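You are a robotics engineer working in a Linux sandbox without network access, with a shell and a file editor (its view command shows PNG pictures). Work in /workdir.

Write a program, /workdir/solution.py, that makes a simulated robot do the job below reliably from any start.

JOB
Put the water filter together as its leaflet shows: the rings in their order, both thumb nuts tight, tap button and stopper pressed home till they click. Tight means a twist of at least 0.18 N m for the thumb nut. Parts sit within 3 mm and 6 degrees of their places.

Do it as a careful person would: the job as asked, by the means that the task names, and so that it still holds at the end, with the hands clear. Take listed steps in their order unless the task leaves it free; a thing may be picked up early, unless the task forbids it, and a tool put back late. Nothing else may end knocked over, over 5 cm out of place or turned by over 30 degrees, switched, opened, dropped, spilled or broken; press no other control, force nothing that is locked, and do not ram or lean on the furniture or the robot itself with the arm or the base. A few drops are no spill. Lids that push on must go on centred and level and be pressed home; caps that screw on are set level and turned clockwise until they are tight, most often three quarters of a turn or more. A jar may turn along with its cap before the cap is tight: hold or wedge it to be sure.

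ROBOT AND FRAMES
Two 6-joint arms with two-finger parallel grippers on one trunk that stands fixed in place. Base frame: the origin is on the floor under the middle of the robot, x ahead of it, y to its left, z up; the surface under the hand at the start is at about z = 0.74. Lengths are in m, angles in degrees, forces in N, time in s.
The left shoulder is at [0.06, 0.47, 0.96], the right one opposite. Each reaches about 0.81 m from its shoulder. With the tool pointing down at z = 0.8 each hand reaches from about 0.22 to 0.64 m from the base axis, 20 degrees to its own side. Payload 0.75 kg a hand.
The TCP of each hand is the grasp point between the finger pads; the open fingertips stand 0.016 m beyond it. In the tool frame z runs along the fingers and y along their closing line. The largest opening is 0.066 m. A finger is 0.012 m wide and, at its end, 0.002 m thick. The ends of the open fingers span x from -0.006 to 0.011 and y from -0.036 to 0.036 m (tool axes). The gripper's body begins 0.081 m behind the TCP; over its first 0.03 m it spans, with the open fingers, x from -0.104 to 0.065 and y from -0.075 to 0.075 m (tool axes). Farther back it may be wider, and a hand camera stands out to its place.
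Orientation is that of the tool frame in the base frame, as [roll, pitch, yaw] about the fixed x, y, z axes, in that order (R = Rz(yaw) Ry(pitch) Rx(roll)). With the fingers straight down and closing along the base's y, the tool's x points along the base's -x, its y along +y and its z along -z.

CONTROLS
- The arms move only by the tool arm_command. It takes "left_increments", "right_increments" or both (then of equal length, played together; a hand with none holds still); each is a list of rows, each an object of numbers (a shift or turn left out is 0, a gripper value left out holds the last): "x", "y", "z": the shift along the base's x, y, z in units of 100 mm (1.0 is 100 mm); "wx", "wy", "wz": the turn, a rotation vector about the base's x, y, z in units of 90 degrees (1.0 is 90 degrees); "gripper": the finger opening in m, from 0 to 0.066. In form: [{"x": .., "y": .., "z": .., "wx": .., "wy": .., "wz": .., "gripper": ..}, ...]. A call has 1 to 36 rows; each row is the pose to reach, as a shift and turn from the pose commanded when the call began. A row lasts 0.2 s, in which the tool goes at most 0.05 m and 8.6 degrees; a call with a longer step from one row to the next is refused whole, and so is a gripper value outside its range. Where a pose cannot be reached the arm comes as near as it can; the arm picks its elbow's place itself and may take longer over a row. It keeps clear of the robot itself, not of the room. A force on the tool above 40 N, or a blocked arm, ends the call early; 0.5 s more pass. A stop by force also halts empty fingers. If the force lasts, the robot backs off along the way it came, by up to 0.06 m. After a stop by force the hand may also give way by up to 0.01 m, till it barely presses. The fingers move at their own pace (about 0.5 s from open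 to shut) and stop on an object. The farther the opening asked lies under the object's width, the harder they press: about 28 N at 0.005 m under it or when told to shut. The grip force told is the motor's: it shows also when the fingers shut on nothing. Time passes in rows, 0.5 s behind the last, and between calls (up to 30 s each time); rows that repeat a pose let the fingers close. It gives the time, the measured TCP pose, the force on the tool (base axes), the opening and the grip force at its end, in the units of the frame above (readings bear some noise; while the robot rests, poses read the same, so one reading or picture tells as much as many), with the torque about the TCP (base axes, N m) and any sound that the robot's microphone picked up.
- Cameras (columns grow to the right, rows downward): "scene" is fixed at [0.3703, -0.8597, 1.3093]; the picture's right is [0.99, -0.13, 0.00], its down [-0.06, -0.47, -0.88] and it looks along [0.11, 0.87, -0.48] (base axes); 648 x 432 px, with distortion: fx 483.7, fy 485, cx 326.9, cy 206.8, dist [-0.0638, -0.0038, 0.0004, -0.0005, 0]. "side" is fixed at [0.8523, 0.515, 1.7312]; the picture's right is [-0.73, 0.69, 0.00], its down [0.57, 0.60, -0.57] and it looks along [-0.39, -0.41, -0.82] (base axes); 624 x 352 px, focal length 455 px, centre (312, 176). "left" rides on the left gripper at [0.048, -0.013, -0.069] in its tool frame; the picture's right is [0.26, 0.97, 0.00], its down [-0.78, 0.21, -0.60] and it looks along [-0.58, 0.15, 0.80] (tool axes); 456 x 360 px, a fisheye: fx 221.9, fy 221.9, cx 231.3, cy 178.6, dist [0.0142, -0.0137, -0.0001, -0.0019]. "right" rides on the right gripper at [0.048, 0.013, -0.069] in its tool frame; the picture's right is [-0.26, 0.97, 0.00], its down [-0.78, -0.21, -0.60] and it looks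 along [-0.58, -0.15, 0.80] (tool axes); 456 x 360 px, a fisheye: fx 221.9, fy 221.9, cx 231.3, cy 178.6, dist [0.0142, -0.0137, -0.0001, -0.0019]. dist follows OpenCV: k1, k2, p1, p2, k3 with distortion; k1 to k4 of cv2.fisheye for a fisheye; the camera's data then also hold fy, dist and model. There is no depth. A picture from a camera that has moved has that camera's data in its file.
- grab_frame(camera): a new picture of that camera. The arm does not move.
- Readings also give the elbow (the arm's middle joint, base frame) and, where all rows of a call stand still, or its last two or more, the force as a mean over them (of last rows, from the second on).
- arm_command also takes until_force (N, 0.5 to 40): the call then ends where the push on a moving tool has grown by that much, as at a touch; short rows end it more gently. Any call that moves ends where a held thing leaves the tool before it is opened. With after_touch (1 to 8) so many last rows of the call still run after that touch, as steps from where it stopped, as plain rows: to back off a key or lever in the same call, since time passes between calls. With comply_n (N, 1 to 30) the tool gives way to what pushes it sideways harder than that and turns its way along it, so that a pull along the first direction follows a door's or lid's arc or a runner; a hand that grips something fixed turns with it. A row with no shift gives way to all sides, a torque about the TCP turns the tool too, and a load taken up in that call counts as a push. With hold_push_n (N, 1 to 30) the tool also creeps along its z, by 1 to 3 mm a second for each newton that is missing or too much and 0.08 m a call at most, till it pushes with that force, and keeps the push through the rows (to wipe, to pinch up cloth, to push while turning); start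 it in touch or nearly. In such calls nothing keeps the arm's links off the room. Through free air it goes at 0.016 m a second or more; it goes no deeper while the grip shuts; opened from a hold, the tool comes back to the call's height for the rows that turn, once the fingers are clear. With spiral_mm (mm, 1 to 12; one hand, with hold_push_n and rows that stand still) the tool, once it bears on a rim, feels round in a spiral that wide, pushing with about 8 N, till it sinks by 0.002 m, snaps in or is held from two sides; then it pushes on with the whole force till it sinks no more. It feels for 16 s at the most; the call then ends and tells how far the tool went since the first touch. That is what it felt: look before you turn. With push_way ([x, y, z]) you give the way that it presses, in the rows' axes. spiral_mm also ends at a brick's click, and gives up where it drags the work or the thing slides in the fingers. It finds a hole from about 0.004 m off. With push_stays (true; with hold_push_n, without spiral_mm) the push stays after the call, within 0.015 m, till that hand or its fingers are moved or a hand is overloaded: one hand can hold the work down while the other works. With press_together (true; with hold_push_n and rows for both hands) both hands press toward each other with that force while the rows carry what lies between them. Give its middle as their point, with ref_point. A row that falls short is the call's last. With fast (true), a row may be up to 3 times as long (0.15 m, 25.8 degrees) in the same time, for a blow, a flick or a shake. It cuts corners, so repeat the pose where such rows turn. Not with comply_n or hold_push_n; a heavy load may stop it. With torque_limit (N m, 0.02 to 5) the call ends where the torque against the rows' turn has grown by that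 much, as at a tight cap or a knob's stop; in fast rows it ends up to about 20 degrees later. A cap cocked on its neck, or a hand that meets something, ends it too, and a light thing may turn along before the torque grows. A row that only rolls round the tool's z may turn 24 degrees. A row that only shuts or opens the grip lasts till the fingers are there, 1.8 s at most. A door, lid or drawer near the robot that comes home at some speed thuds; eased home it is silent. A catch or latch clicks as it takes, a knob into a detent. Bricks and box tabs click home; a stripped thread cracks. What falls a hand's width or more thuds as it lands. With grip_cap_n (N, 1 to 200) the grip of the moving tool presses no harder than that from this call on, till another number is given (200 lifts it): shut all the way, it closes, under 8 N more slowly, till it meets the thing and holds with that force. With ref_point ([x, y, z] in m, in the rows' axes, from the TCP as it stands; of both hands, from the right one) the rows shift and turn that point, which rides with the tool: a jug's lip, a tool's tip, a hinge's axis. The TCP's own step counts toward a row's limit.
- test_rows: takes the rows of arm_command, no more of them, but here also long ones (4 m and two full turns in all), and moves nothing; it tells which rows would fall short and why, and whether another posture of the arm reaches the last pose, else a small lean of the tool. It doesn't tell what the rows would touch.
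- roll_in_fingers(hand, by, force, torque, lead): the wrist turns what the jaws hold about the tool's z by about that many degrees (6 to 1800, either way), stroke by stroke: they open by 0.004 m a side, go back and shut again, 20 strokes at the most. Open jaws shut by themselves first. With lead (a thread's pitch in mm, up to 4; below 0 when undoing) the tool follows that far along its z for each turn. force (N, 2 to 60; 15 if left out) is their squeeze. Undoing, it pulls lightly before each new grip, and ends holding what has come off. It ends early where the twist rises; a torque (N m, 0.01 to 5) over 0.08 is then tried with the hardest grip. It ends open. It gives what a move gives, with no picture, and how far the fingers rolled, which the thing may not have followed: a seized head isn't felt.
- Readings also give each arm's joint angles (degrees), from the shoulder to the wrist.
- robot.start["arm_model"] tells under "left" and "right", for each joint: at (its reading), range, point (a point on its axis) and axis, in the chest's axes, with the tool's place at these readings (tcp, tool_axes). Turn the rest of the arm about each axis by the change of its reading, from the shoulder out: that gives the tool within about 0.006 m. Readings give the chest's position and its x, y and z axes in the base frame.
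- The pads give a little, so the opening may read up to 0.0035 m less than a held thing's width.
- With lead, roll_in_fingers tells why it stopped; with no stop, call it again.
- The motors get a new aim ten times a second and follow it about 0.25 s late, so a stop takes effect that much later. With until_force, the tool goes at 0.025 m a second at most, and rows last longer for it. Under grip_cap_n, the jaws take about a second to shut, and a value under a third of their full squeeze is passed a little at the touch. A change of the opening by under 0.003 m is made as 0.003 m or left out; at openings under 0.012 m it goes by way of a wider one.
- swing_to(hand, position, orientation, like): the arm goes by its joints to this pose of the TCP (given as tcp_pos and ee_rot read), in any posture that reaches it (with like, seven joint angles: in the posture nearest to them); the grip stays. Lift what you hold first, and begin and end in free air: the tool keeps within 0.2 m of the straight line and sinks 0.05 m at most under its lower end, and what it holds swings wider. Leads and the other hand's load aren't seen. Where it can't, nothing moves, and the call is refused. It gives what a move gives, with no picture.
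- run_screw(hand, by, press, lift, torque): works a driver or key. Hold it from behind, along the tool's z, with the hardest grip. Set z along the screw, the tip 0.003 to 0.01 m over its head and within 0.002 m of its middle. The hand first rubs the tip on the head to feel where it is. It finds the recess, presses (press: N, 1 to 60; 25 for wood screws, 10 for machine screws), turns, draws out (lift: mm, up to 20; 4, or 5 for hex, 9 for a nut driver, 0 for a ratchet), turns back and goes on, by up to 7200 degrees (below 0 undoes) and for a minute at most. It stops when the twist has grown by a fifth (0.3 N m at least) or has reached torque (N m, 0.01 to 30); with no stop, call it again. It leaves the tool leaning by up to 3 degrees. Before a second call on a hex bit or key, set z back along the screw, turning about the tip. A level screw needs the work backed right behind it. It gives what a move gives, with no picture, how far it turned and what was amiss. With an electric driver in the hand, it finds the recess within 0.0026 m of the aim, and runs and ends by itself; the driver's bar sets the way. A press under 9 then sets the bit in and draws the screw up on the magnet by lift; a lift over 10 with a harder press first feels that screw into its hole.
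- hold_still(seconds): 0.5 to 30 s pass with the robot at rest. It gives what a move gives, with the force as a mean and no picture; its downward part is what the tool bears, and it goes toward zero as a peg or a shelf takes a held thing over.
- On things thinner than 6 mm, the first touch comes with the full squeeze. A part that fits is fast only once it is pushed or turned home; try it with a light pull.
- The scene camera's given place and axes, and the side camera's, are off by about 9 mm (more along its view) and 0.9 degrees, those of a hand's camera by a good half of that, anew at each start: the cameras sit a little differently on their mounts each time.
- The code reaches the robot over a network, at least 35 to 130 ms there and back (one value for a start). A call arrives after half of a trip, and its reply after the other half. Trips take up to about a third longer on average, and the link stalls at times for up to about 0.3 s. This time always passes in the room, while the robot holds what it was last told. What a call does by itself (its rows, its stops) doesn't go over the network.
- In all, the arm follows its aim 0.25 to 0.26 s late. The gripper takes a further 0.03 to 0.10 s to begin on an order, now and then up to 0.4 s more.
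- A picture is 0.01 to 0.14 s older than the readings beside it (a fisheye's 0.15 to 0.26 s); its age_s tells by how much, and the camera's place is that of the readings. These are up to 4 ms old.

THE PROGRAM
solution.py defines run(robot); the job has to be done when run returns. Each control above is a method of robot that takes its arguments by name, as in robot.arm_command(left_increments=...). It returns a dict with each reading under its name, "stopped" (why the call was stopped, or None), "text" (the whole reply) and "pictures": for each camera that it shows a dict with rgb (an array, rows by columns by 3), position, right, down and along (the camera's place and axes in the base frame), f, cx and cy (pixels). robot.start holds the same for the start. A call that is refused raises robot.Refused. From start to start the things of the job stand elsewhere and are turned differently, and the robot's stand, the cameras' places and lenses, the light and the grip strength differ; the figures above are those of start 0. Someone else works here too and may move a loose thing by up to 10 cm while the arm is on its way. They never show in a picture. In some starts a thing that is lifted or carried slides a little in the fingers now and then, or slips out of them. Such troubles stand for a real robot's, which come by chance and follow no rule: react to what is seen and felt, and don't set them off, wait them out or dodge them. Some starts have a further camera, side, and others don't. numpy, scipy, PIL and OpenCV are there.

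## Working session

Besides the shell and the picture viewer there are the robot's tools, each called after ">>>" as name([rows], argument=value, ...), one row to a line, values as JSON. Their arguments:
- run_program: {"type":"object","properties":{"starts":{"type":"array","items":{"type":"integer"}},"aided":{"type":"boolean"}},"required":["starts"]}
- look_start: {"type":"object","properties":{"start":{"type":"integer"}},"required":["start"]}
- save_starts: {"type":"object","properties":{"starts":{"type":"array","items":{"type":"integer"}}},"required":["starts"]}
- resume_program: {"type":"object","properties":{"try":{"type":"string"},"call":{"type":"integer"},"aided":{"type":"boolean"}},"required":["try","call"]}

Start 0 reads:
time: 0.0
left_tcp_pos: [0.2947, 0.1972, 1.0954]
left_ee_rot: [179.2, -0.8, 179.9]
left_force: [-0.4, 0.3, 0.1]
left_moment: [0.0, -0.02, 0.02]
left_opening: 0.066
left_grasp_force: 0.0
left_joint angles: [49.3, 1.2, 0.0, 81.8, 0.1, 98.2, 49.1]
left_elbow: [0.1031, 0.4198, 1.259]
right_tcp_pos: [0.3339, -0.1111, 1.0053]
right_ee_rot: [-179.1, -0.9, -179.6]
right_force: [0.2, 0.5, -0.5]
right_moment: [0.0, -0.05, 0.02]
right_opening: 0.066
right_grasp_force: 0.1
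right_joint angles: [52.6, 19.6, 0.0, 73.8, 0.2, 88.0, 52.2]
right_elbow: [0.155, -0.345, 1.223]
chest position: [-0.0, -0.0001, 0.9601]
chest axes: [[1.0, 0.0, 0.0], [0.0, 1.0, 0.0], [0.0, 0.0, 1.0]]
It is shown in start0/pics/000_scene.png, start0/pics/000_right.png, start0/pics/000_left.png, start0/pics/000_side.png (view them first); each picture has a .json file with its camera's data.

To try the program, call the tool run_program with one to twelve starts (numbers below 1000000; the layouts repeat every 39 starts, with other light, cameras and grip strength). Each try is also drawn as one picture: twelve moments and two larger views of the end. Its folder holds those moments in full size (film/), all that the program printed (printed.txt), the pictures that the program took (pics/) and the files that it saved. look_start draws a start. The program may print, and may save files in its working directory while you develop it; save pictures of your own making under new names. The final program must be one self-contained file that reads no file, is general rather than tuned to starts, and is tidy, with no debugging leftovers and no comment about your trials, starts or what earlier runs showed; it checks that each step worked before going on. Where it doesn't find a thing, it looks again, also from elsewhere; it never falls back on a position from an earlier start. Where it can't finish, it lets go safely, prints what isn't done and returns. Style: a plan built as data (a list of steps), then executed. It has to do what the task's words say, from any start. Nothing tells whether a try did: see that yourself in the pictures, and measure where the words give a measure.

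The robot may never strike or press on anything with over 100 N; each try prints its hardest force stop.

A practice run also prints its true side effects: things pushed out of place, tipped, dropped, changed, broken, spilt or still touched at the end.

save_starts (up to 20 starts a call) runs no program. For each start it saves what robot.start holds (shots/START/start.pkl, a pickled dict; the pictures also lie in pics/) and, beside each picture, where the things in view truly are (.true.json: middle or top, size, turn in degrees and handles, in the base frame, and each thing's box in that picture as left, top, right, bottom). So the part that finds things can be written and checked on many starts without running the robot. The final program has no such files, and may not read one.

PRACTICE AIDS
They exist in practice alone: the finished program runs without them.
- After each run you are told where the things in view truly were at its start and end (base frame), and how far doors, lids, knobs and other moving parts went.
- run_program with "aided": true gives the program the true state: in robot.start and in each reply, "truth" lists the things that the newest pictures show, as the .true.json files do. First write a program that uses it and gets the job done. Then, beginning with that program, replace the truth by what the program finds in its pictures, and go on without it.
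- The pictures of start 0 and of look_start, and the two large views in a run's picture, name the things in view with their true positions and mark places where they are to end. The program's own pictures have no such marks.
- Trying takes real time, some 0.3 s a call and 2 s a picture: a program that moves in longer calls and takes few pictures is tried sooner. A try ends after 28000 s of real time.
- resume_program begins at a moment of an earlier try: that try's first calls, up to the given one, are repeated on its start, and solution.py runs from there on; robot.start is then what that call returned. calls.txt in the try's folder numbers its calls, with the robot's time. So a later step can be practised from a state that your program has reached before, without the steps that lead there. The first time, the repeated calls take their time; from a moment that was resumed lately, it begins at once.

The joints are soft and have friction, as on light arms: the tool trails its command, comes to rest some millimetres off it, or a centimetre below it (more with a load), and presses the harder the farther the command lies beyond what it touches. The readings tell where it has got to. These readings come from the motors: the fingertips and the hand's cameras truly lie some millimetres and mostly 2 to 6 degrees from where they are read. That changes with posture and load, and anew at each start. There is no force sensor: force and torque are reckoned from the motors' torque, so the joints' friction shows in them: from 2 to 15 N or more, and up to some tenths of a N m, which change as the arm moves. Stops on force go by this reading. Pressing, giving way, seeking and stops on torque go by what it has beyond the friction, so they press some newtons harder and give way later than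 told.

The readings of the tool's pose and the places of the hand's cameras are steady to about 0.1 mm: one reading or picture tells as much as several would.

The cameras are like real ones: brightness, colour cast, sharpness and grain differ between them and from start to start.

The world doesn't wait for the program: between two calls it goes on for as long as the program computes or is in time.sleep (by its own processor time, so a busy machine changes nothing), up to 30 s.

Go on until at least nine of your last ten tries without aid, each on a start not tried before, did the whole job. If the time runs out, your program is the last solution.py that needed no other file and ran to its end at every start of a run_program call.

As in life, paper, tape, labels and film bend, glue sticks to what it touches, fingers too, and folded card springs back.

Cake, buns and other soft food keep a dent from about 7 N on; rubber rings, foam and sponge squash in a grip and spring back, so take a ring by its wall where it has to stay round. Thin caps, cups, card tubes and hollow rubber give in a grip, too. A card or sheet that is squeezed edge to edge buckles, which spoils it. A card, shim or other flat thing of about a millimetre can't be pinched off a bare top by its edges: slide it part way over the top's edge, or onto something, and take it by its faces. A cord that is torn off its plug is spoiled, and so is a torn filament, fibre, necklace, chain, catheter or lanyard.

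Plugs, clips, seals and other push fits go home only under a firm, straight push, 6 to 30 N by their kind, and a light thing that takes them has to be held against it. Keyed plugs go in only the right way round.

```bash
cd /workdir; ls -laR . | head -50; for f in start0/pics/*.json; do echo $f; cat $f; echo; done; nproc; free -g; python3 -V; pip list 2>/dev/null
```

```text
.:
total 16
drwxr-xr-x  4 agent agent 4096 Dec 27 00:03 .
drwxr-xr-x 22 root  root  4096 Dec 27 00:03 ..
drwxr-xr-x  2 agent agent 4096 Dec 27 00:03 pics
drwxr-xr-x  3 agent agent 4096 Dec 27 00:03 start0

./pics:
total 8
drwxr-xr-x 2 agent agent 4096 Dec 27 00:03 .
drwxr-xr-x 4 agent agent 4096 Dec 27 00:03 ..

./start0:
total 12
drwxr-xr-x 3 agent agent 4096 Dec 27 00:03 .
drwxr-xr-x 4 agent agent 4096 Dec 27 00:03 ..
drwxr-xr-x 2 agent agent 4096 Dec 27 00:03 pics

./start0/pics:
total 1256
drwxr-xr-x 2 agent agent   4096 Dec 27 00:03 .
drwxr-xr-x 3 agent agent   4096 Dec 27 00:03 ..
-rw-r--r-- 1 agent agent    273 Jan  1  1970 000_left.json
-rw-r--r-- 1 agent agent 260272 Jan  1  1970 000_left.png
-rw-r--r-- 1 agent agent    278 Jan  1  1970 000_right.json
-rw-r--r-- 1 agent agent 255428 Jan  1  1970 000_right.png
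-rw-r--r-- 1 agent agent    276 Jan  1  1970 000_scene.json
-rw-r--r-- 1 agent agent 399856 Jan  1  1970 000_scene.png
-rw-r--r-- 1 agent agent    195 Jan  1  1970 000_side.json
-rw-r--r-- 1 agent agent 336721 Jan  1  1970 000_side.png
start0/pics/000_left.json
{"position": [0.2488, 0.184, 1.166], "right": [-0.2536, 0.9671, 0.0194], "down": [0.7837, 0.1937, 0.5901], "along": [0.567, 0.1649, -0.8071], "f": 221.9, "cx": 231.3, "cy": 178.6, "fy": 221.9, "dist": [0.0142, -0.0137, -0.0001, -0.0019], "model": "fisheye", "age_s": 0.176}
start0/pics/000_right.json
{"position": [0.2873, -0.0977, 1.0757], "right": [0.2508, 0.9679, -0.0166], "down": [0.7853, -0.1934, 0.5881], "along": [0.566, -0.1605, -0.8087], "f": 221.9, "cx": 231.3, "cy": 178.6, "fy": 221.9, "dist": [0.0142, -0.0137, -0.0001, -0.0019], "model": "fisheye", "age_s": 0.158}
start0/pics/000_scene.json
{"position": [0.3703, -0.8597, 1.3093], "right": [0.992, -0.1263, 0.0], "down": [-0.0601, -0.4721, -0.8795], "along": [0.111, 0.8724, -0.4759], "f": 483.7, "cx": 326.9, "cy": 206.8, "fy": 485.0, "dist": [-0.0638, -0.0038, 0.0004, -0.0005, 0], "model": "radial", "age_s": 0.09}
start0/pics/000_side.json
{"position": [0.8523, 0.515, 1.7312], "right": [-0.7271, 0.6865, 0.0], "down": [0.566, 0.5995, -0.566], "along": [-0.3885, -0.4115, -0.8244], "f": 455.0, "cx": 312.0, "cy": 176.0, "age_s": 0.081}
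2
               total        used        free      shared  buff/cache   available
Mem:               3           0           3           0           0           3
Swap:              0           0           0
Python 3.13.15
```

View /workdir/start0/pics/000_scene.png

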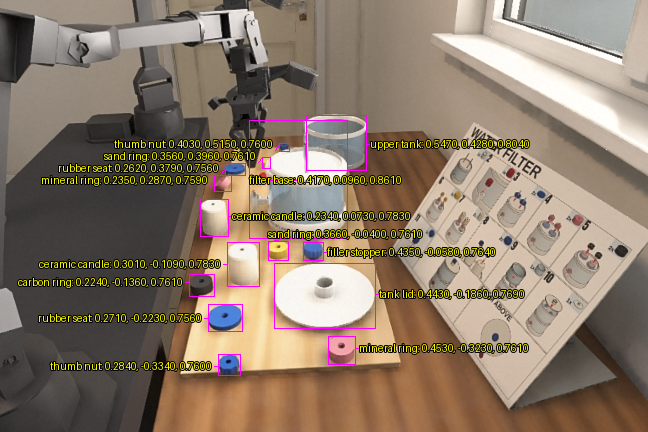

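View /workdir/start0/pics/000_right.png

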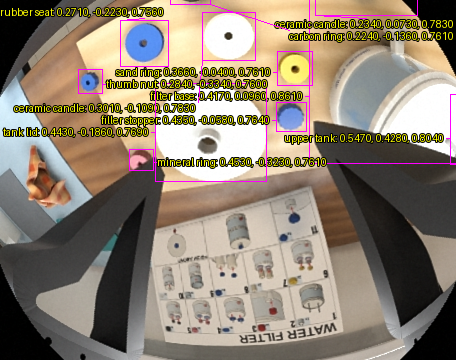

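View /workdir/start0/pics/000_left.png

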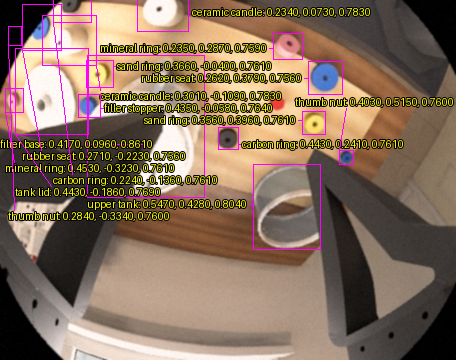

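View /workdir/start0/pics/000_side.png

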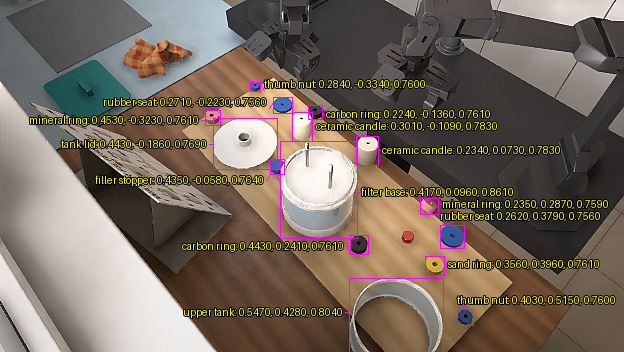

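>>> save_starts(starts=[0,1,2,3,4,5,6,7,8,9,10,11,12,13,14,15,16,17,18,19])

```text
shots/0: start.pkl, pics/000_scene.true.json, pics/000_right.true.json, pics/000_left.true.json, pics/000_side.true.json
shots/1: start.pkl, pics/000_scene.true.json, pics/000_right.true.json, pics/000_left.true.json, pics/000_side.true.json
shots/2: start.pkl, pics/000_scene.true.json, pics/000_right.true.json, pics/000_left.true.json, pics/000_side.true.json
shots/3: start.pkl, pics/000_scene.true.json, pics/000_right.true.json, pics/000_left.true.json, pics/000_side.true.json
shots/4: start.pkl, pics/000_scene.true.json, pics/000_right.true.json, pics/000_left.true.json, pics/000_side.true.json
shots/5: start.pkl, pics/000_scene.true.json, pics/000_right.true.json, pics/000_left.true.json, pics/000_side.true.json
shots/6: start.pkl, pics/000_scene.true.json, pics/000_right.true.json, pics/000_left.true.json, pics/000_side.true.json
shots/7: start.pkl, pics/000_scene.true.json, pics/000_right.true.json, pics/000_left.true.json, pics/000_side.true.json
shots/8: start.pkl, pics/000_scene.true.json, pics/000_right.true.json, pics/000_left.true.json, pics/000_side.true.json
shots/9: start.pkl, pics/000_scene.true.json, pics/000_right.true.json, pics/000_left.true.json, pics/000_side.true.json
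shots/10: start.pkl, pics/000_scene.true.json, pics/000_right.true.json, pics/000_left.true.json, pics/000_side.true.json
shots/11: start.pkl, pics/000_scene.true.json, pics/000_right.true.json, pics/000_left.true.json, pics/000_side.true.json
shots/12: start.pkl, pics/000_scene.true.json, pics/000_right.true.json, pics/000_left.true.json, pics/000_side.true.json
shots/13: start.pkl, pics/000_scene.true.json, pics/000_right.true.json, pics/000_left.true.json, pics/000_side.true.json
shots/14: start.pkl, pics/000_scene.true.json, pics/000_right.true.json, pics/000_left.true.json, pics/000_side.true.json
shots/15: start.pkl, pics/000_scene.true.json, pics/000_right.true.json, pics/000_left.true.json, pics/000_side.true.json
shots/16: start.pkl, pics/000_scene.true.json, pics/000_right.true.json, pics/000_left.true.json, pics/000_side.true.json
shots/17: start.pkl, pics/000_scene.true.json, pics/000_right.true.json, pics/000_left.true.json, pics/000_side.true.json
shots/18: start.pkl, pics/000_scene.true.json, pics/000_right.true.json, pics/000_left.true.json, pics/000_side.true.json
shots/19: start.pkl, pics/000_scene.true.json, pics/000_right.true.json, pics/000_left.true.json, pics/000_side.true.json
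```

```bash
cd /workdir; ls -R shots | head -40; python3 -c "
import numpy, scipy, PIL, cv2
print(numpy.__version__, scipy.__version__, PIL.__version__, cv2.__version__)
"; python3 -c "import matplotlib; print(matplotlib.__version__)"; python3 -c "import sklearn"; python3 -c "import torch"; which gcc g++ cc
```

```text
shots:
0
1
10
11
12
13
14
15
16
17
18
19
2
3
4
5
6
7
8
9

shots/0:
pics
start.pkl

shots/0/pics:
000_left.json
000_left.png
000_left.true.json
000_right.json
000_right.png
000_right.true.json
000_scene.json
000_scene.png
000_scene.true.json
000_side.json
000_side.png
000_side.true.json

2.3.5 1.16.1 12.3.0 4.12.0Traceback (most recent call last):
  File "<string>", line 1, in <module>
    import matplotlib; print(matplotlib.__version__)
    ^^^^^^^^^^^^^^^^^
ModuleNotFoundError: No module named 'matplotlib'
Traceback (most recent call last):
  File "<string>", line 1, in <module>
    import sklearn
ModuleNotFoundError: No module named 'sklearn'
Traceback (most recent call last):
  File "<string>", line 1, in <module>
    import torch
ModuleNotFoundError: No module named 'torch'
which: no gcc in (/usr/local/sbin:/usr/local/bin:/usr/sbin:/usr/bin:/sbin:/bin)
which: no g++ in (/usr/local/sbin:/usr/local/bin:/usr/sbin:/usr/bin:/sbin:/bin)
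which: no cc in (/usr/local/sbin:/usr/local/bin:/usr/sbin:/usr/bin:/sbin:/bin)
```

>>> save_starts(starts=[20,21,22,23,24,25,26,27,28,29,30,31,32,33,34,35,36,37,38])

```text
shots/20: start.pkl, pics/000_scene.true.json, pics/000_right.true.json, pics/000_left.true.json, pics/000_side.true.json
shots/21: start.pkl, pics/000_scene.true.json, pics/000_right.true.json, pics/000_left.true.json, pics/000_side.true.json
shots/22: start.pkl, pics/000_scene.true.json, pics/000_right.true.json, pics/000_left.true.json, pics/000_side.true.json
shots/23: start.pkl, pics/000_scene.true.json, pics/000_right.true.json, pics/000_left.true.json, pics/000_side.true.json
shots/24: start.pkl, pics/000_scene.true.json, pics/000_right.true.json, pics/000_left.true.json, pics/000_side.true.json
shots/25: start.pkl, pics/000_scene.true.json, pics/000_right.true.json, pics/000_left.true.json, pics/000_side.true.json
shots/26: start.pkl, pics/000_scene.true.json, pics/000_right.true.json, pics/000_left.true.json, pics/000_side.true.json
shots/27: start.pkl, pics/000_scene.true.json, pics/000_right.true.json, pics/000_left.true.json, pics/000_side.true.json
shots/28: start.pkl, pics/000_scene.true.json, pics/000_right.true.json, pics/000_left.true.json, pics/000_side.true.json
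shots/29: start.pkl, pics/000_scene.true.json, pics/000_right.true.json, pics/000_left.true.json, pics/000_side.true.json
shots/30: start.pkl, pics/000_scene.true.json, pics/000_right.true.json, pics/000_left.true.json, pics/000_side.true.json
shots/31: start.pkl, pics/000_scene.true.json, pics/000_right.true.json, pics/000_left.true.json, pics/000_side.true.json
shots/32: start.pkl, pics/000_scene.true.json, pics/000_right.true.json, pics/000_left.true.json, pics/000_side.true.json
shots/33: start.pkl, pics/000_scene.true.json, pics/000_right.true.json, pics/000_left.true.json, pics/000_side.true.json
shots/34: start.pkl, pics/000_scene.true.json, pics/000_right.true.json, pics/000_left.true.json, pics/000_side.true.json
shots/35: start.pkl, pics/000_scene.true.json, pics/000_right.true.json, pics/000_left.true.json, pics/000_side.true.json
shots/36: start.pkl, pics/000_scene.true.json, pics/000_right.true.json, pics/000_left.true.json, pics/000_side.true.json
shots/37: start.pkl, pics/000_scene.true.json, pics/000_right.true.json, pics/000_left.true.json, pics/000_side.true.json
shots/38: start.pkl, pics/000_scene.true.json, pics/000_right.true.json, pics/000_left.true.json, pics/000_side.true.json
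```

```bash
cd /workdir; cat shots/0/pics/000_side.true.json; echo; python3 -c "
import pickle
d=pickle.load(open('shots/0/start.pkl','rb'))
for k,v in d.items():
    if k=='pictures':
        for c,p in v.items(): print(c,{a:(b if a!='rgb' else b.shape) for a,b in p.items()})
    else: print(k,repr(v))
"
```

```text
{"time_s": 0.0, "things": [{"name": "filter base", "centre": [0.417, 0.096, 0.861], "size": [0.176, 0.215, 0.219], "yaw": -93.0, "tilt": 0, "foot_top_z": [0.752, 0.971], "box": [280, 141, 357, 238]}, {"name": "rubber seat", "centre": [0.262, 0.379, 0.756], "size": [0.056, 0.056, 0.009], "yaw": 15.0, "tilt": 0, "foot_top_z": [0.752, 0.761], "box": [440, 225, 464, 248]}, {"name": "mineral ring", "centre": [0.235, 0.287, 0.759], "size": [0.04, 0.04, 0.018], "yaw": 17.0, "tilt": 37, "foot_top_z": [0.737, 0.781], "box": [420, 198, 438, 214]}, {"name": "upper tank", "centre": [0.547, 0.428, 0.804], "size": [0.172, 0.172, 0.105], "yaw": -121.0, "tilt": 0, "foot_top_z": [0.752, 0.857], "box": [349, 278, 443, 352]}, {"name": "carbon ring", "centre": [0.443, 0.241, 0.761], "size": [0.04, 0.04, 0.018], "yaw": -71.0, "tilt": 0, "foot_top_z": [0.752, 0.77], "box": [350, 235, 368, 254]}, {"name": "ceramic candle", "centre": [0.234, 0.073, 0.783], "size": [0.054, 0.054, 0.062], "yaw": 157.0, "tilt": 0, "foot_top_z": [0.752, 0.814], "box": [356, 136, 378, 165]}, {"name": "rubber seat", "centre": [0.271, -0.223, 0.756], "size": [0.056, 0.056, 0.009], "yaw": -120.0, "tilt": 0, "foot_top_z": [0.752, 0.761], "box": [273, 97, 292, 113]}, {"name": "mineral ring", "centre": [0.453, -0.323, 0.761], "size": [0.04, 0.04, 0.018], "yaw": -106.0, "tilt": 0, "foot_top_z": [0.752, 0.77], "box": [205, 110, 220, 125]}, {"name": "carbon ring", "centre": [0.224, -0.136, 0.761], "size": [0.04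, 0.04, 0.018], "yaw": 73.0, "tilt": 0, "foot_top_z": [0.752, 0.77], "box": [308, 105, 322, 119]}, {"name": "sand ring", "centre": [0.356, 0.396, 0.761], "size": [0.04, 0.04, 0.018], "yaw": 104.0, "tilt": 0, "foot_top_z": [0.752, 0.77], "box": [425, 256, 444, 275]}, {"name": "sand ring", "centre": [0.366, -0.04, 0.761], "size": [0.04, 0.04, 0.018], "yaw": -144.0, "tilt": 0, "foot_top_z": [0.752, 0.77]}, {"name": "ceramic candle", "centre": [0.301, -0.109, 0.783], "size": [0.054, 0.054, 0.062], "yaw": -176.0, "tilt": 0, "foot_top_z": [0.752, 0.814], "box": [292, 112, 312, 141]}, {"name": "tank lid", "centre": [0.443, -0.186, 0.769], "size": [0.176, 0.176, 0.034], "yaw": -93.0, "tilt": 0, "foot_top_z": [0.752, 0.786], "box": [213, 118, 277, 169]}, {"name": "thumb nut", "centre": [0.403, 0.515, 0.76], "size": [0.03, 0.03, 0.016], "yaw": -81.0, "tilt": 0, "foot_top_z": [0.752, 0.768], "box": [457, 309, 473, 325]}, {"name": "thumb nut", "centre": [0.284, -0.334, 0.76], "size": [0.03, 0.03, 0.016], "yaw": -125.0, "tilt": 0, "foot_top_z": [0.752, 0.768], "box": [250, 82, 260, 91]}, {"name": "filler stopper", "centre": [0.435, -0.058, 0.764], "size": [0.04, 0.04, 0.025], "yaw": -111.0, "tilt": 0, "foot_top_z": [0.752, 0.777], "box": [270, 159, 284, 174]}]}
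stopped None
text 'time: 0.0\nleft_tcp_pos: [0.2947, 0.1972, 1.0954]\nleft_ee_rot: [179.2, -0.8, 179.9]\nleft_force: [-0.4, 0.3, 0.1]\nleft_moment: [0.0, -0.02, 0.02]\nleft_opening: 0.066\nleft_grasp_force: 0.0\nleft_joint angles: [49.3, 1.2, 0.0, 81.8, 0.1, 98.2, 49.1]\nleft_elbow: [0.1031, 0.4198, 1.259]\nright_tcp_pos: [0.3339, -0.1111, 1.0053]\nright_ee_rot: [-179.1, -0.9, -179.6]\nright_force: [0.2, 0.5, -0.5]\nright_moment: [0.0, -0.05, 0.02]\nright_opening: 0.066\nright_grasp_force: 0.1\nright_joint angles: [52.6, 19.6, 0.0, 73.8, 0.2, 88.0, 52.2]\nright_elbow: [0.155, -0.345, 1.223]\nchest position: [-0.0, -0.0001, 0.9601]\nchest axes: [[1.0, 0.0, 0.0], [0.0, 1.0, 0.0], [0.0, 0.0, 1.0]]'
time 0.0
left_tcp_pos [0.2947, 0.1972, 1.0954]
left_ee_rot [179.2, -0.8, 179.9]
left_force [-0.4, 0.3, 0.1]
left_moment [0.0, -0.02, 0.02]
left_opening 0.066
left_grasp_force 0.0
left_joint angles [49.3, 1.2, 0.0, 81.8, 0.1, 98.2, 49.1]
left_elbow [0.1031, 0.4198, 1.259]
right_tcp_pos [0.3339, -0.1111, 1.0053]
right_ee_rot [-179.1, -0.9, -179.6]
right_force [0.2, 0.5, -0.5]
right_moment [0.0, -0.05, 0.02]
right_opening 0.066
right_grasp_force 0.1
right_joint angles [52.6, 19.6, 0.0, 73.8, 0.2, 88.0, 52.2]
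right_elbow [0.155, -0.345, 1.223]
chest position [-0.0, -0.0001, 0.9601]
chest axes [[1.0, 0.0, 0.0], [0.0, 1.0, 0.0], [0.0, 0.0, 1.0]]
scene {'position': array([ 0.3703, -0.8597,  1.3093]), 'right': array([ 0.992 , -0.1263,  0.    ]), 'down': array([-0.0601, -0.4721, -0.8795]), 'along': array([ 0.111 ,  0.8724, -0.4759]), 'f': 483.7, 'cx': 326.9, 'cy': 206.8, 'fy': 485.0, 'dist': array([-0.0638, -0.0038,  0.0004, -0.0005,  0.    ]), 'model': 'radial', 'age_s': 0.09, 'rgb': (432, 648, 3)}
right {'position': array([ 0.2873, -0.0977,  1.0757]), 'right': array([ 0.2508,  0.9679, -0.0166]), 'down': array([ 0.7853, -0.1934,  0.5881]), 'along': array([ 0.566 , -0.1605, -0.8087]), 'f': 221.9, 'cx': 231.3, 'cy': 178.6, 'fy': 221.9, 'dist': array([ 0.0142, -0.0137, -0.0001, -0.0019]), 'model': 'fisheye', 'age_s': 0.158, 'rgb': (360, 456, 3)}
left {'position': array([0.2488, 0.184 , 1.166 ]), 'right': array([-0.2536,  0.9671,  0.0194]), 'down': array([0.7837, 0.1937, 0.5901]), 'along': array([ 0.567 ,  0.1649, -0.8071]), 'f': 221.9, 'cx': 231.3, 'cy': 178.6, 'fy': 221.9, 'dist': array([ 0.0142, -0.0137, -0.0001, -0.0019]), 'model': 'fisheye', 'age_s': 0.176, 'rgb': (360, 456, 3)}
side {'position': array([0.8523, 0.515 , 1.7312]), 'right': array([-0.7271,  0.6865,  0.    ]), 'down': array([ 0.566 ,  0.5995, -0.566 ]), 'along': array([-0.3885, -0.4115, -0.8244]), 'f': 455.0, 'cx': 312.0, 'cy': 176.0, 'age_s': 0.081, 'rgb': (352, 624, 3)}
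arm_model {'left': {'at': [49.25, 1.23, 0.0, 81.76, 0.1, 98.17, 49.15], 'range': [[-175.0, 175.0], [-104.0, 70.0], [0.0, 0.0], [2.0, 178.0], [-175.0, 175.0], [-105.0, 126.0], [-175.0, 175.0]], 'point': [[0.06, 0.47, -0.048], [0.06, 0.47, 0.0], [0.06, 0.47, 0.0], [0.1031, 0.42, 0.2986], [0.2326, 0.2696, 0.3231], [0.2974, 0.1944, 0.3353], [0.2959, 0.1959, 0.2306]], 'axis': [[0.0, 0.0, -1.0], [0.7576, 0.6527, 0.0], [0.0, 0.0, 0.0], [0.7576, 0.6527, 0.0], [-0.6478, 0.7519, -0.1221], [0.7577, 0.6525, -0.0018], [0.0145, -0.0141, 0.9998]], 'slides': [False, False, False, False, False, False, False], 'tcp': [0.2946, 0.1972, 0.1356], 'tool_axes': [[-0.9999, 0.0012, 0.0137], [0.0014, 0.9999, 0.0141], [-0.0137, 0.0141, -0.9998]]}, 'right': {'at': [52.6, 19.62, 0.0, 73.75, 0.16, 87.96, 52.17], 'range': [[-175.0, 175.0], [-104.0, 70.0], [0.0, 0.0], [2.0, 178.0], [-175.0, 175.0], [-105.0, 126.0], [-175.0, 175.0]], 'point': [[0.06, -0.47, -0.0481], [0.06, -0.47, 0.0], [0.06, -0.47, 0.0], [0.1553, -0.3454, 0.2626], [0.2765, -0.1868, 0.2508], [0.3372, -0.1075, 0.245], [0.3355, -0.1093, 0.1403]], 'axis': [[0.0, 0.0, 1.0], [-0.7944, 0.6074, 0.0], [0.0, 0.0, 0.0], [-0.7944, 0.6074, 0.0], [0.6064, 0.793, -0.0588], [-0.7943, 0.6076, 0.0029], [-0.0163, -0.0167, -0.9997]], 'slides': [False, False, False, False, False, False, False], 'tcp': [0.334, -0.1109, 0.0453], 'tool_axes': [[-0.9999, -0.0063, 0.0157], [-0.0066, 0.9998, -0.0166], [-0.0155, -0.0167, -0.9997]]}}
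```

```bash
cd /workdir; mkdir -p v; cat > lib_dev.py <<'E'
import pickle, json, numpy as np, cv2
from PIL import Image
def load(s): return pickle.load(open(f'/workdir/shots/{s}/start.pkl','rb'))
def truth(s):
    out=[]
    for c in ['side','scene','left','right']:
        try: t=json.load(open(f'/workdir/shots/{s}/pics/000_{c}.true.json'))['things']
        except: continue
        for o in t:
            if not any(o['name']==p['name'] and o.get('centre')==p.get('centre') for p in out): out.append(o)
    return out
def up(a,k): return cv2.resize(a,None,fx=k,fy=k,interpolation=cv2.INTER_CUBIC)
def save(a,n): Image.fromarray(a).save('/workdir/v/'+n+'.png')
E
python3 -c "
from lib_dev import *
d=load(0)
save(up(d['scene']['rgb'],2),'a')
save(up(d['right']['rgb'][::-1,::-1][0:200,100:340],5),'b')
save(up(d['side']['rgb'],2),'c')
for s in range(39):
    d=load(s); t=truth(s)
    print(s,[k for k in ['scene','side','left','right'] if k in d], [d[k]['rgb'].shape[:2] for k in ['scene','side','left','right'] if k in d],len(t),np.round(d['scene']['position'],2), [ (o['centre'],o['size'],o['yaw']) for o in t if o['name']=='filter base'])
"
```

```text
Traceback (most recent call last):
  File "<string>", line 4, in <module>
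    save(up(d['scene']['rgb'],2),'a')
            ~^^^^^^^^^
KeyError: 'scene'
```

View /workdir/v/a.png

```text
The path /workdir/v/a.png does not exist. Please provide a valid path.
```

View /workdir/v/b.png

```text
The path /workdir/v/b.png does not exist. Please provide a valid path.
```

View /workdir/v/c.png

```text
The path /workdir/v/c.png does not exist. Please provide a valid path.
```

```bash
cd /workdir; python3 -c "
from lib_dev import *
d=load(0)['pictures']
save(up(d['scene']['rgb'],2),'a')
save(up(d['right']['rgb'][::-1,::-1][0:200,100:340],5),'b')
save(up(d['side']['rgb'],2),'c')
for s in range(39):
    d=load(s)['pictures']; t=truth(s)
    print(s,[k for k in ['side'] if k in d], [d[k]['rgb'].shape[:2] for k in ['scene','left'] if k in d],len(t),np.round(d['scene']['position'],2), [ (o['centre'],o['size'],o['yaw']) for o in t if o['name']=='filter base'])
"
```

```text
0 ['side'] [(432, 648), (360, 456)] 16 [ 0.37 -0.86  1.31] [([0.417, 0.096, 0.861], [0.176, 0.215, 0.219], -93.0)]
1 ['side'] [(432, 648), (360, 456)] 16 [ 0.3  -1.02  1.14] [([0.495, -0.024, 0.861], [0.176, 0.215, 0.219], -90.0)]
2 ['side'] [(432, 648), (360, 456)] 16 [ 0.01 -0.91  1.26] [([0.498, 0.032, 0.861], [0.176, 0.215, 0.219], -100.0)]
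3 ['side'] [(432, 648), (360, 456)] 16 [ 0.21 -0.9   1.13] [([0.416, -0.027, 0.861], [0.176, 0.215, 0.219], -88.0)]
4 ['side'] [(432, 648), (360, 456)] 16 [0.38 1.23 1.47] [([0.502, -0.056, 0.861], [0.176, 0.215, 0.219], -89.0)]
5 ['side'] [(432, 648), (360, 456)] 16 [ 0.04 -0.9   1.3 ] [([0.56, -0.035, 0.861], [0.176, 0.215, 0.219], -90.0)]
6 ['side'] [(432, 648), (360, 456)] 16 [ 0.14 -1.11  1.16] [([0.458, -0.103, 0.861], [0.176, 0.215, 0.219], -88.0)]
7 ['side'] [(432, 648), (360, 456)] 16 [ 0.06 -1.27  1.47] [([0.569, 0.006, 0.861], [0.176, 0.215, 0.219], -86.0)]
8 ['side'] [(432, 648), (360, 456)] 16 [ 0.27 -0.99  1.27] [([0.477, -0.107, 0.861], [0.176, 0.215, 0.219], -91.0)]
9 ['side'] [(432, 648), (360, 456)] 16 [ 0.14 -0.81  1.24] [([0.547, 0.051, 0.861], [0.176, 0.215, 0.219], -87.0)]
10 ['side'] [(432, 648), (360, 456)] 16 [ 0.25 -0.94  1.15] [([0.425, 0.051, 0.861], [0.176, 0.215, 0.219], -88.0)]
11 ['side'] [(432, 648), (360, 456)] 16 [ 0.18 -0.85  1.2 ] [([0.504, 0.009, 0.861], [0.176, 0.215, 0.219], -91.0)]
12 ['side'] [(432, 648), (360, 456)] 16 [ 0.06 -0.9   1.29] [([0.463, -0.001, 0.861], [0.176, 0.215, 0.219], -91.0)]
13 ['side'] [(432, 648), (360, 456)] 16 [ 0.05 -1.22  1.4 ] [([0.423, -0.016, 0.861], [0.176, 0.215, 0.219], -93.0)]
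14 ['side'] [(432, 648), (360, 456)] 16 [ 0.07 -0.95  1.28] [([0.462, -0.053, 0.861], [0.176, 0.215, 0.219], -91.0)]
15 ['side'] [(432, 648), (360, 456)] 16 [-0.01 -0.92  1.34] [([0.46, -0.035, 0.861], [0.176, 0.215, 0.219], -90.0)]
16 ['side'] [(432, 648), (360, 456)] 16 [ 0.06 -1.1   1.46] [([0.409, 0.071, 0.861], [0.176, 0.215, 0.219], -89.0)]
17 ['side'] [(432, 648), (360, 456)] 16 [ 0.33 -1.03  1.23] [([0.46, -0.035, 0.861], [0.176, 0.215, 0.219], -90.0)]
18 ['side'] [(432, 648), (360, 456)] 16 [ 0.21 -1.89  1.34] [([0.46, -0.115, 0.861], [0.176, 0.215, 0.219], -88.0)]
19 ['side'] [(432, 648), (360, 456)] 16 [ 0.15 -0.88  1.23] [([0.412, 0.072, 0.861], [0.176, 0.215, 0.219], -89.0)]
20 ['side'] [(432, 648), (360, 456)] 16 [ 0.06 -0.93  1.25] [([0.523, -0.039, 0.861], [0.176, 0.215, 0.219], -89.0)]
21 ['side'] [(432, 648), (360, 456)] 16 [ 0.07 -1.62  1.51] [([0.471, -0.018, 0.861], [0.176, 0.215, 0.219], -86.0)]
22 ['side'] [(432, 648), (360, 456)] 16 [ 0.25 -0.98  1.16] [([0.608, -0.041, 0.861], [0.176, 0.215, 0.219], 1.0)]
23 ['side'] [(432, 648), (360, 456)] 16 [0.27 0.99 1.19] [([0.457, 0.061, 0.861], [0.176, 0.215, 0.219], -91.0)]
24 ['side'] [(432, 648), (360, 456)] 16 [-0.01 -0.84  1.27] [([0.494, -0.038, 0.861], [0.176, 0.215, 0.219], -90.0)]
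25 ['side'] [(432, 648), (360, 456)] 16 [ 0.2  -0.99  1.16] [([0.475, -0.034, 0.861], [0.176, 0.215, 0.219], -86.0)]
26 ['side'] [(432, 648), (360, 456)] 16 [ 0.06 -1.24  1.46] [([0.458, -0.073, 0.861], [0.176, 0.215, 0.219], -89.0)]
27 ['side'] [(432, 648), (360, 456)] 16 [ 0.28 -0.84  1.3 ] [([0.396, 0.064, 0.861], [0.176, 0.215, 0.219], -91.0)]
28 ['side'] [(432, 648), (360, 456)] 16 [ 0.04 -1.25  1.49] [([0.454, -0.045, 0.861], [0.176, 0.215, 0.219], -92.0)]
29 ['side'] [(432, 648), (360, 456)] 16 [ 0.13 -0.88  1.27] [([0.461, -0.03, 0.861], [0.176, 0.215, 0.219], -88.0)]
30 ['side'] [(432, 648), (360, 456)] 16 [0.08 0.8  1.15] [([0.532, 0.006, 0.861], [0.176, 0.215, 0.219], -91.0)]
31 ['side'] [(432, 648), (360, 456)] 16 [ 0.08 -1.2   1.4 ] [([0.54, -0.031, 0.861], [0.176, 0.215, 0.219], -88.0)]
32 ['side'] [(432, 648), (360, 456)] 16 [ 0.04 -0.77  1.28] [([0.487, 0.064, 0.861], [0.176, 0.215, 0.219], -94.0)]
33 ['side'] [(432, 648), (360, 456)] 16 [ 0.24 -1.01  1.11] [([0.507, -0.057, 0.861], [0.176, 0.215, 0.219], -91.0)]
34 ['side'] [(432, 648), (360, 456)] 16 [ 0.02 -0.84  1.34] [([0.46, -0.035, 0.861], [0.176, 0.215, 0.219], -90.0)]
35 ['side'] [(432, 648), (360, 456)] 16 [0.32 1.29 1.45] [([0.406, 0.003, 0.861], [0.176, 0.215, 0.219], -89.0)]
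36 ['side'] [(432, 648), (360, 456)] 16 [ 0.15 -1.04  1.11] [([0.507, -0.042, 0.861], [0.176, 0.215, 0.219], -91.0)]
37 ['side'] [(432, 648), (360, 456)] 16 [ 0.27 -1.01  1.2 ] [([0.462, -0.113, 0.861], [0.176, 0.215, 0.219], -90.0)]
38 ['side'] [(432, 648), (360, 456)] 16 [0.24 0.93 1.27] [([0.514, 0.001, 0.861], [0.176, 0.215, 0.219], -92.0)]
```

View /workdir/v/a.png

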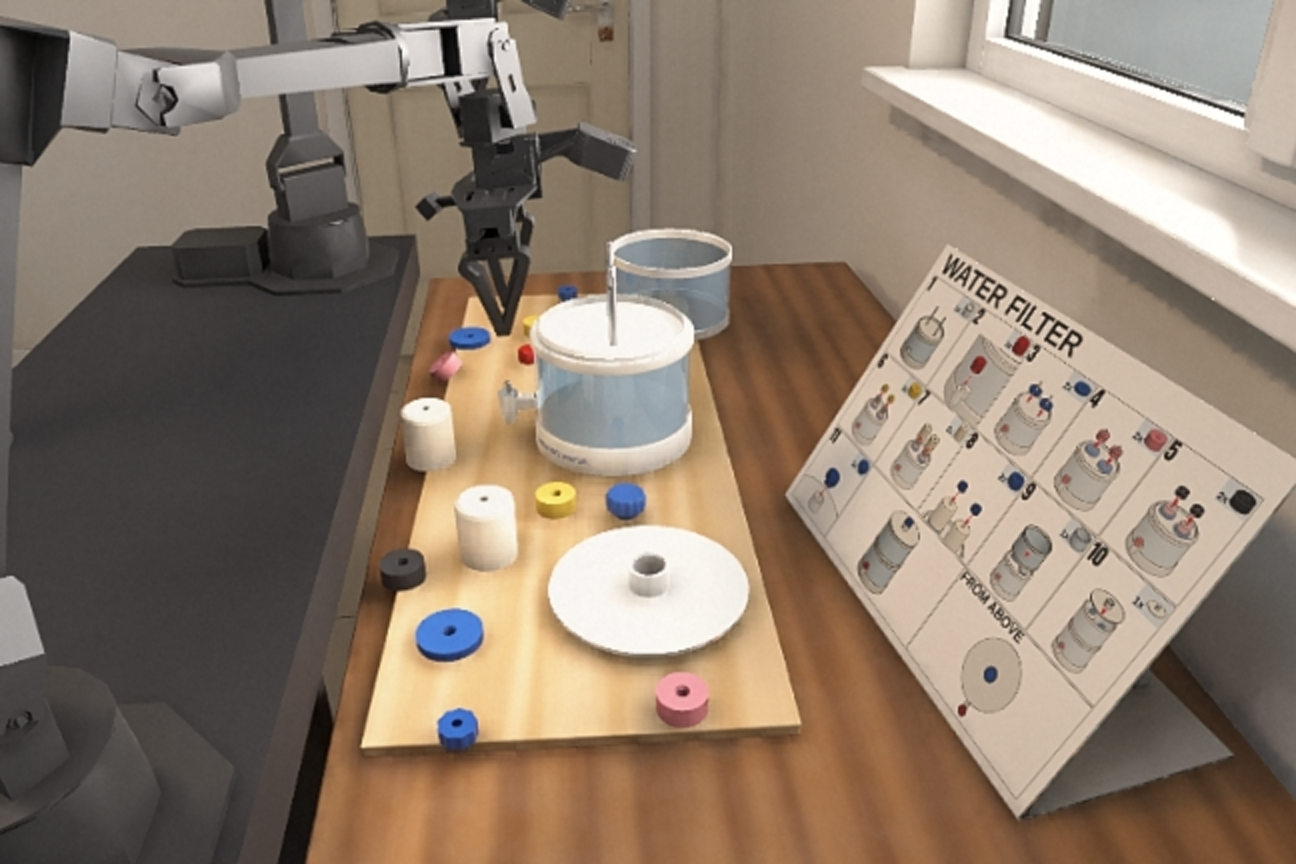

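View /workdir/v/b.png

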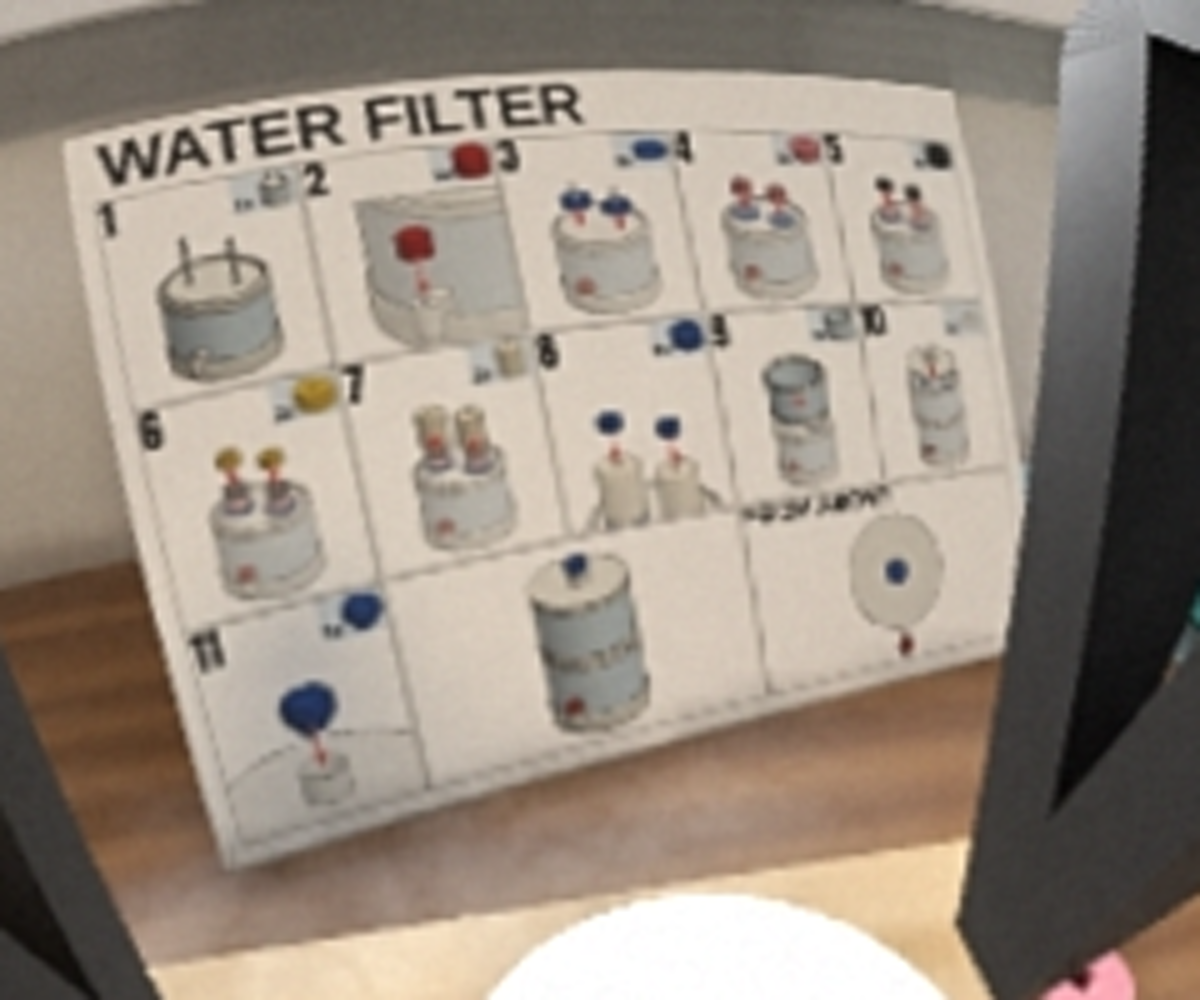

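View /workdir/v/c.png

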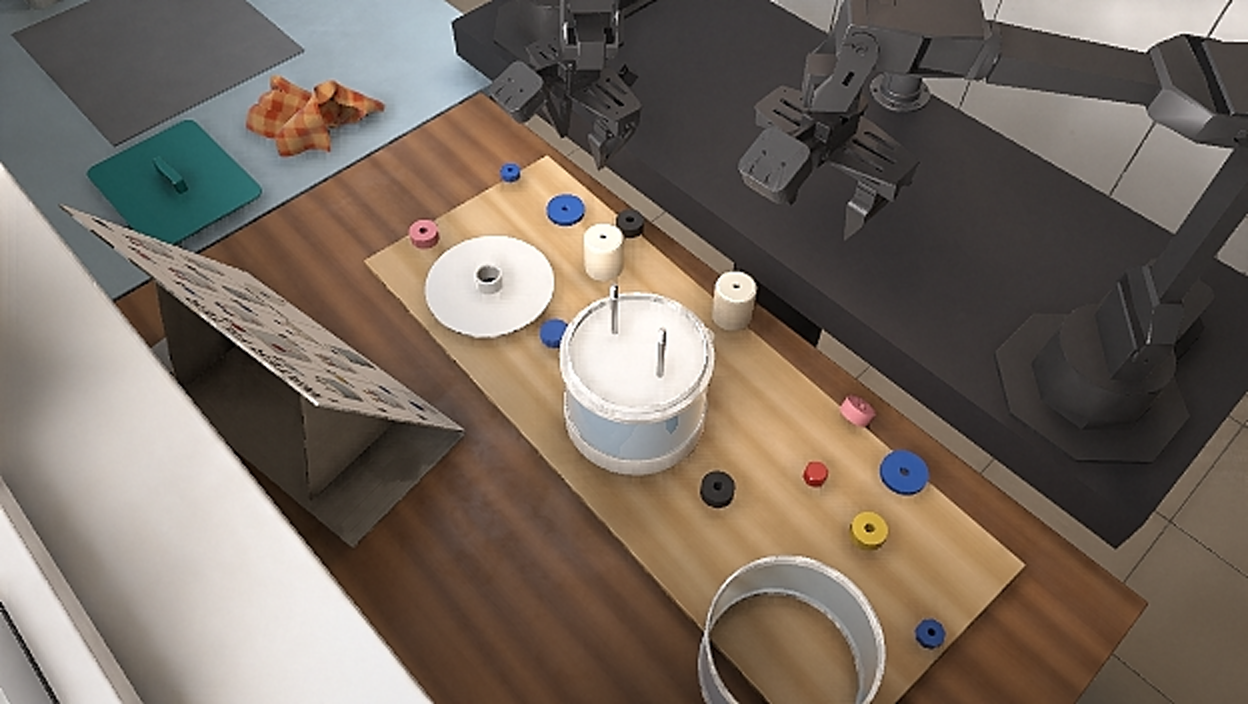

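```bash
cd /workdir; python3 -c "
from lib_dev import *
for cam in ['scene','side','left','right']:
  for k in range(0,39,9):
    ims=[]
    for s in range(k,k+9):
        if s<39:
            a=load(s)['pictures'][cam]['rgb'].copy(); cv2.putText(a,str(s),(5,25),0,0.9,(255,0,255),2)
        else: a=np.zeros_like(a)
        ims.append(a)
    save(np.vstack([np.hstack(ims[i:i+3]) for i in (0,3,6)]),f'{cam}{k}')
"
```

```text
(no output)
```

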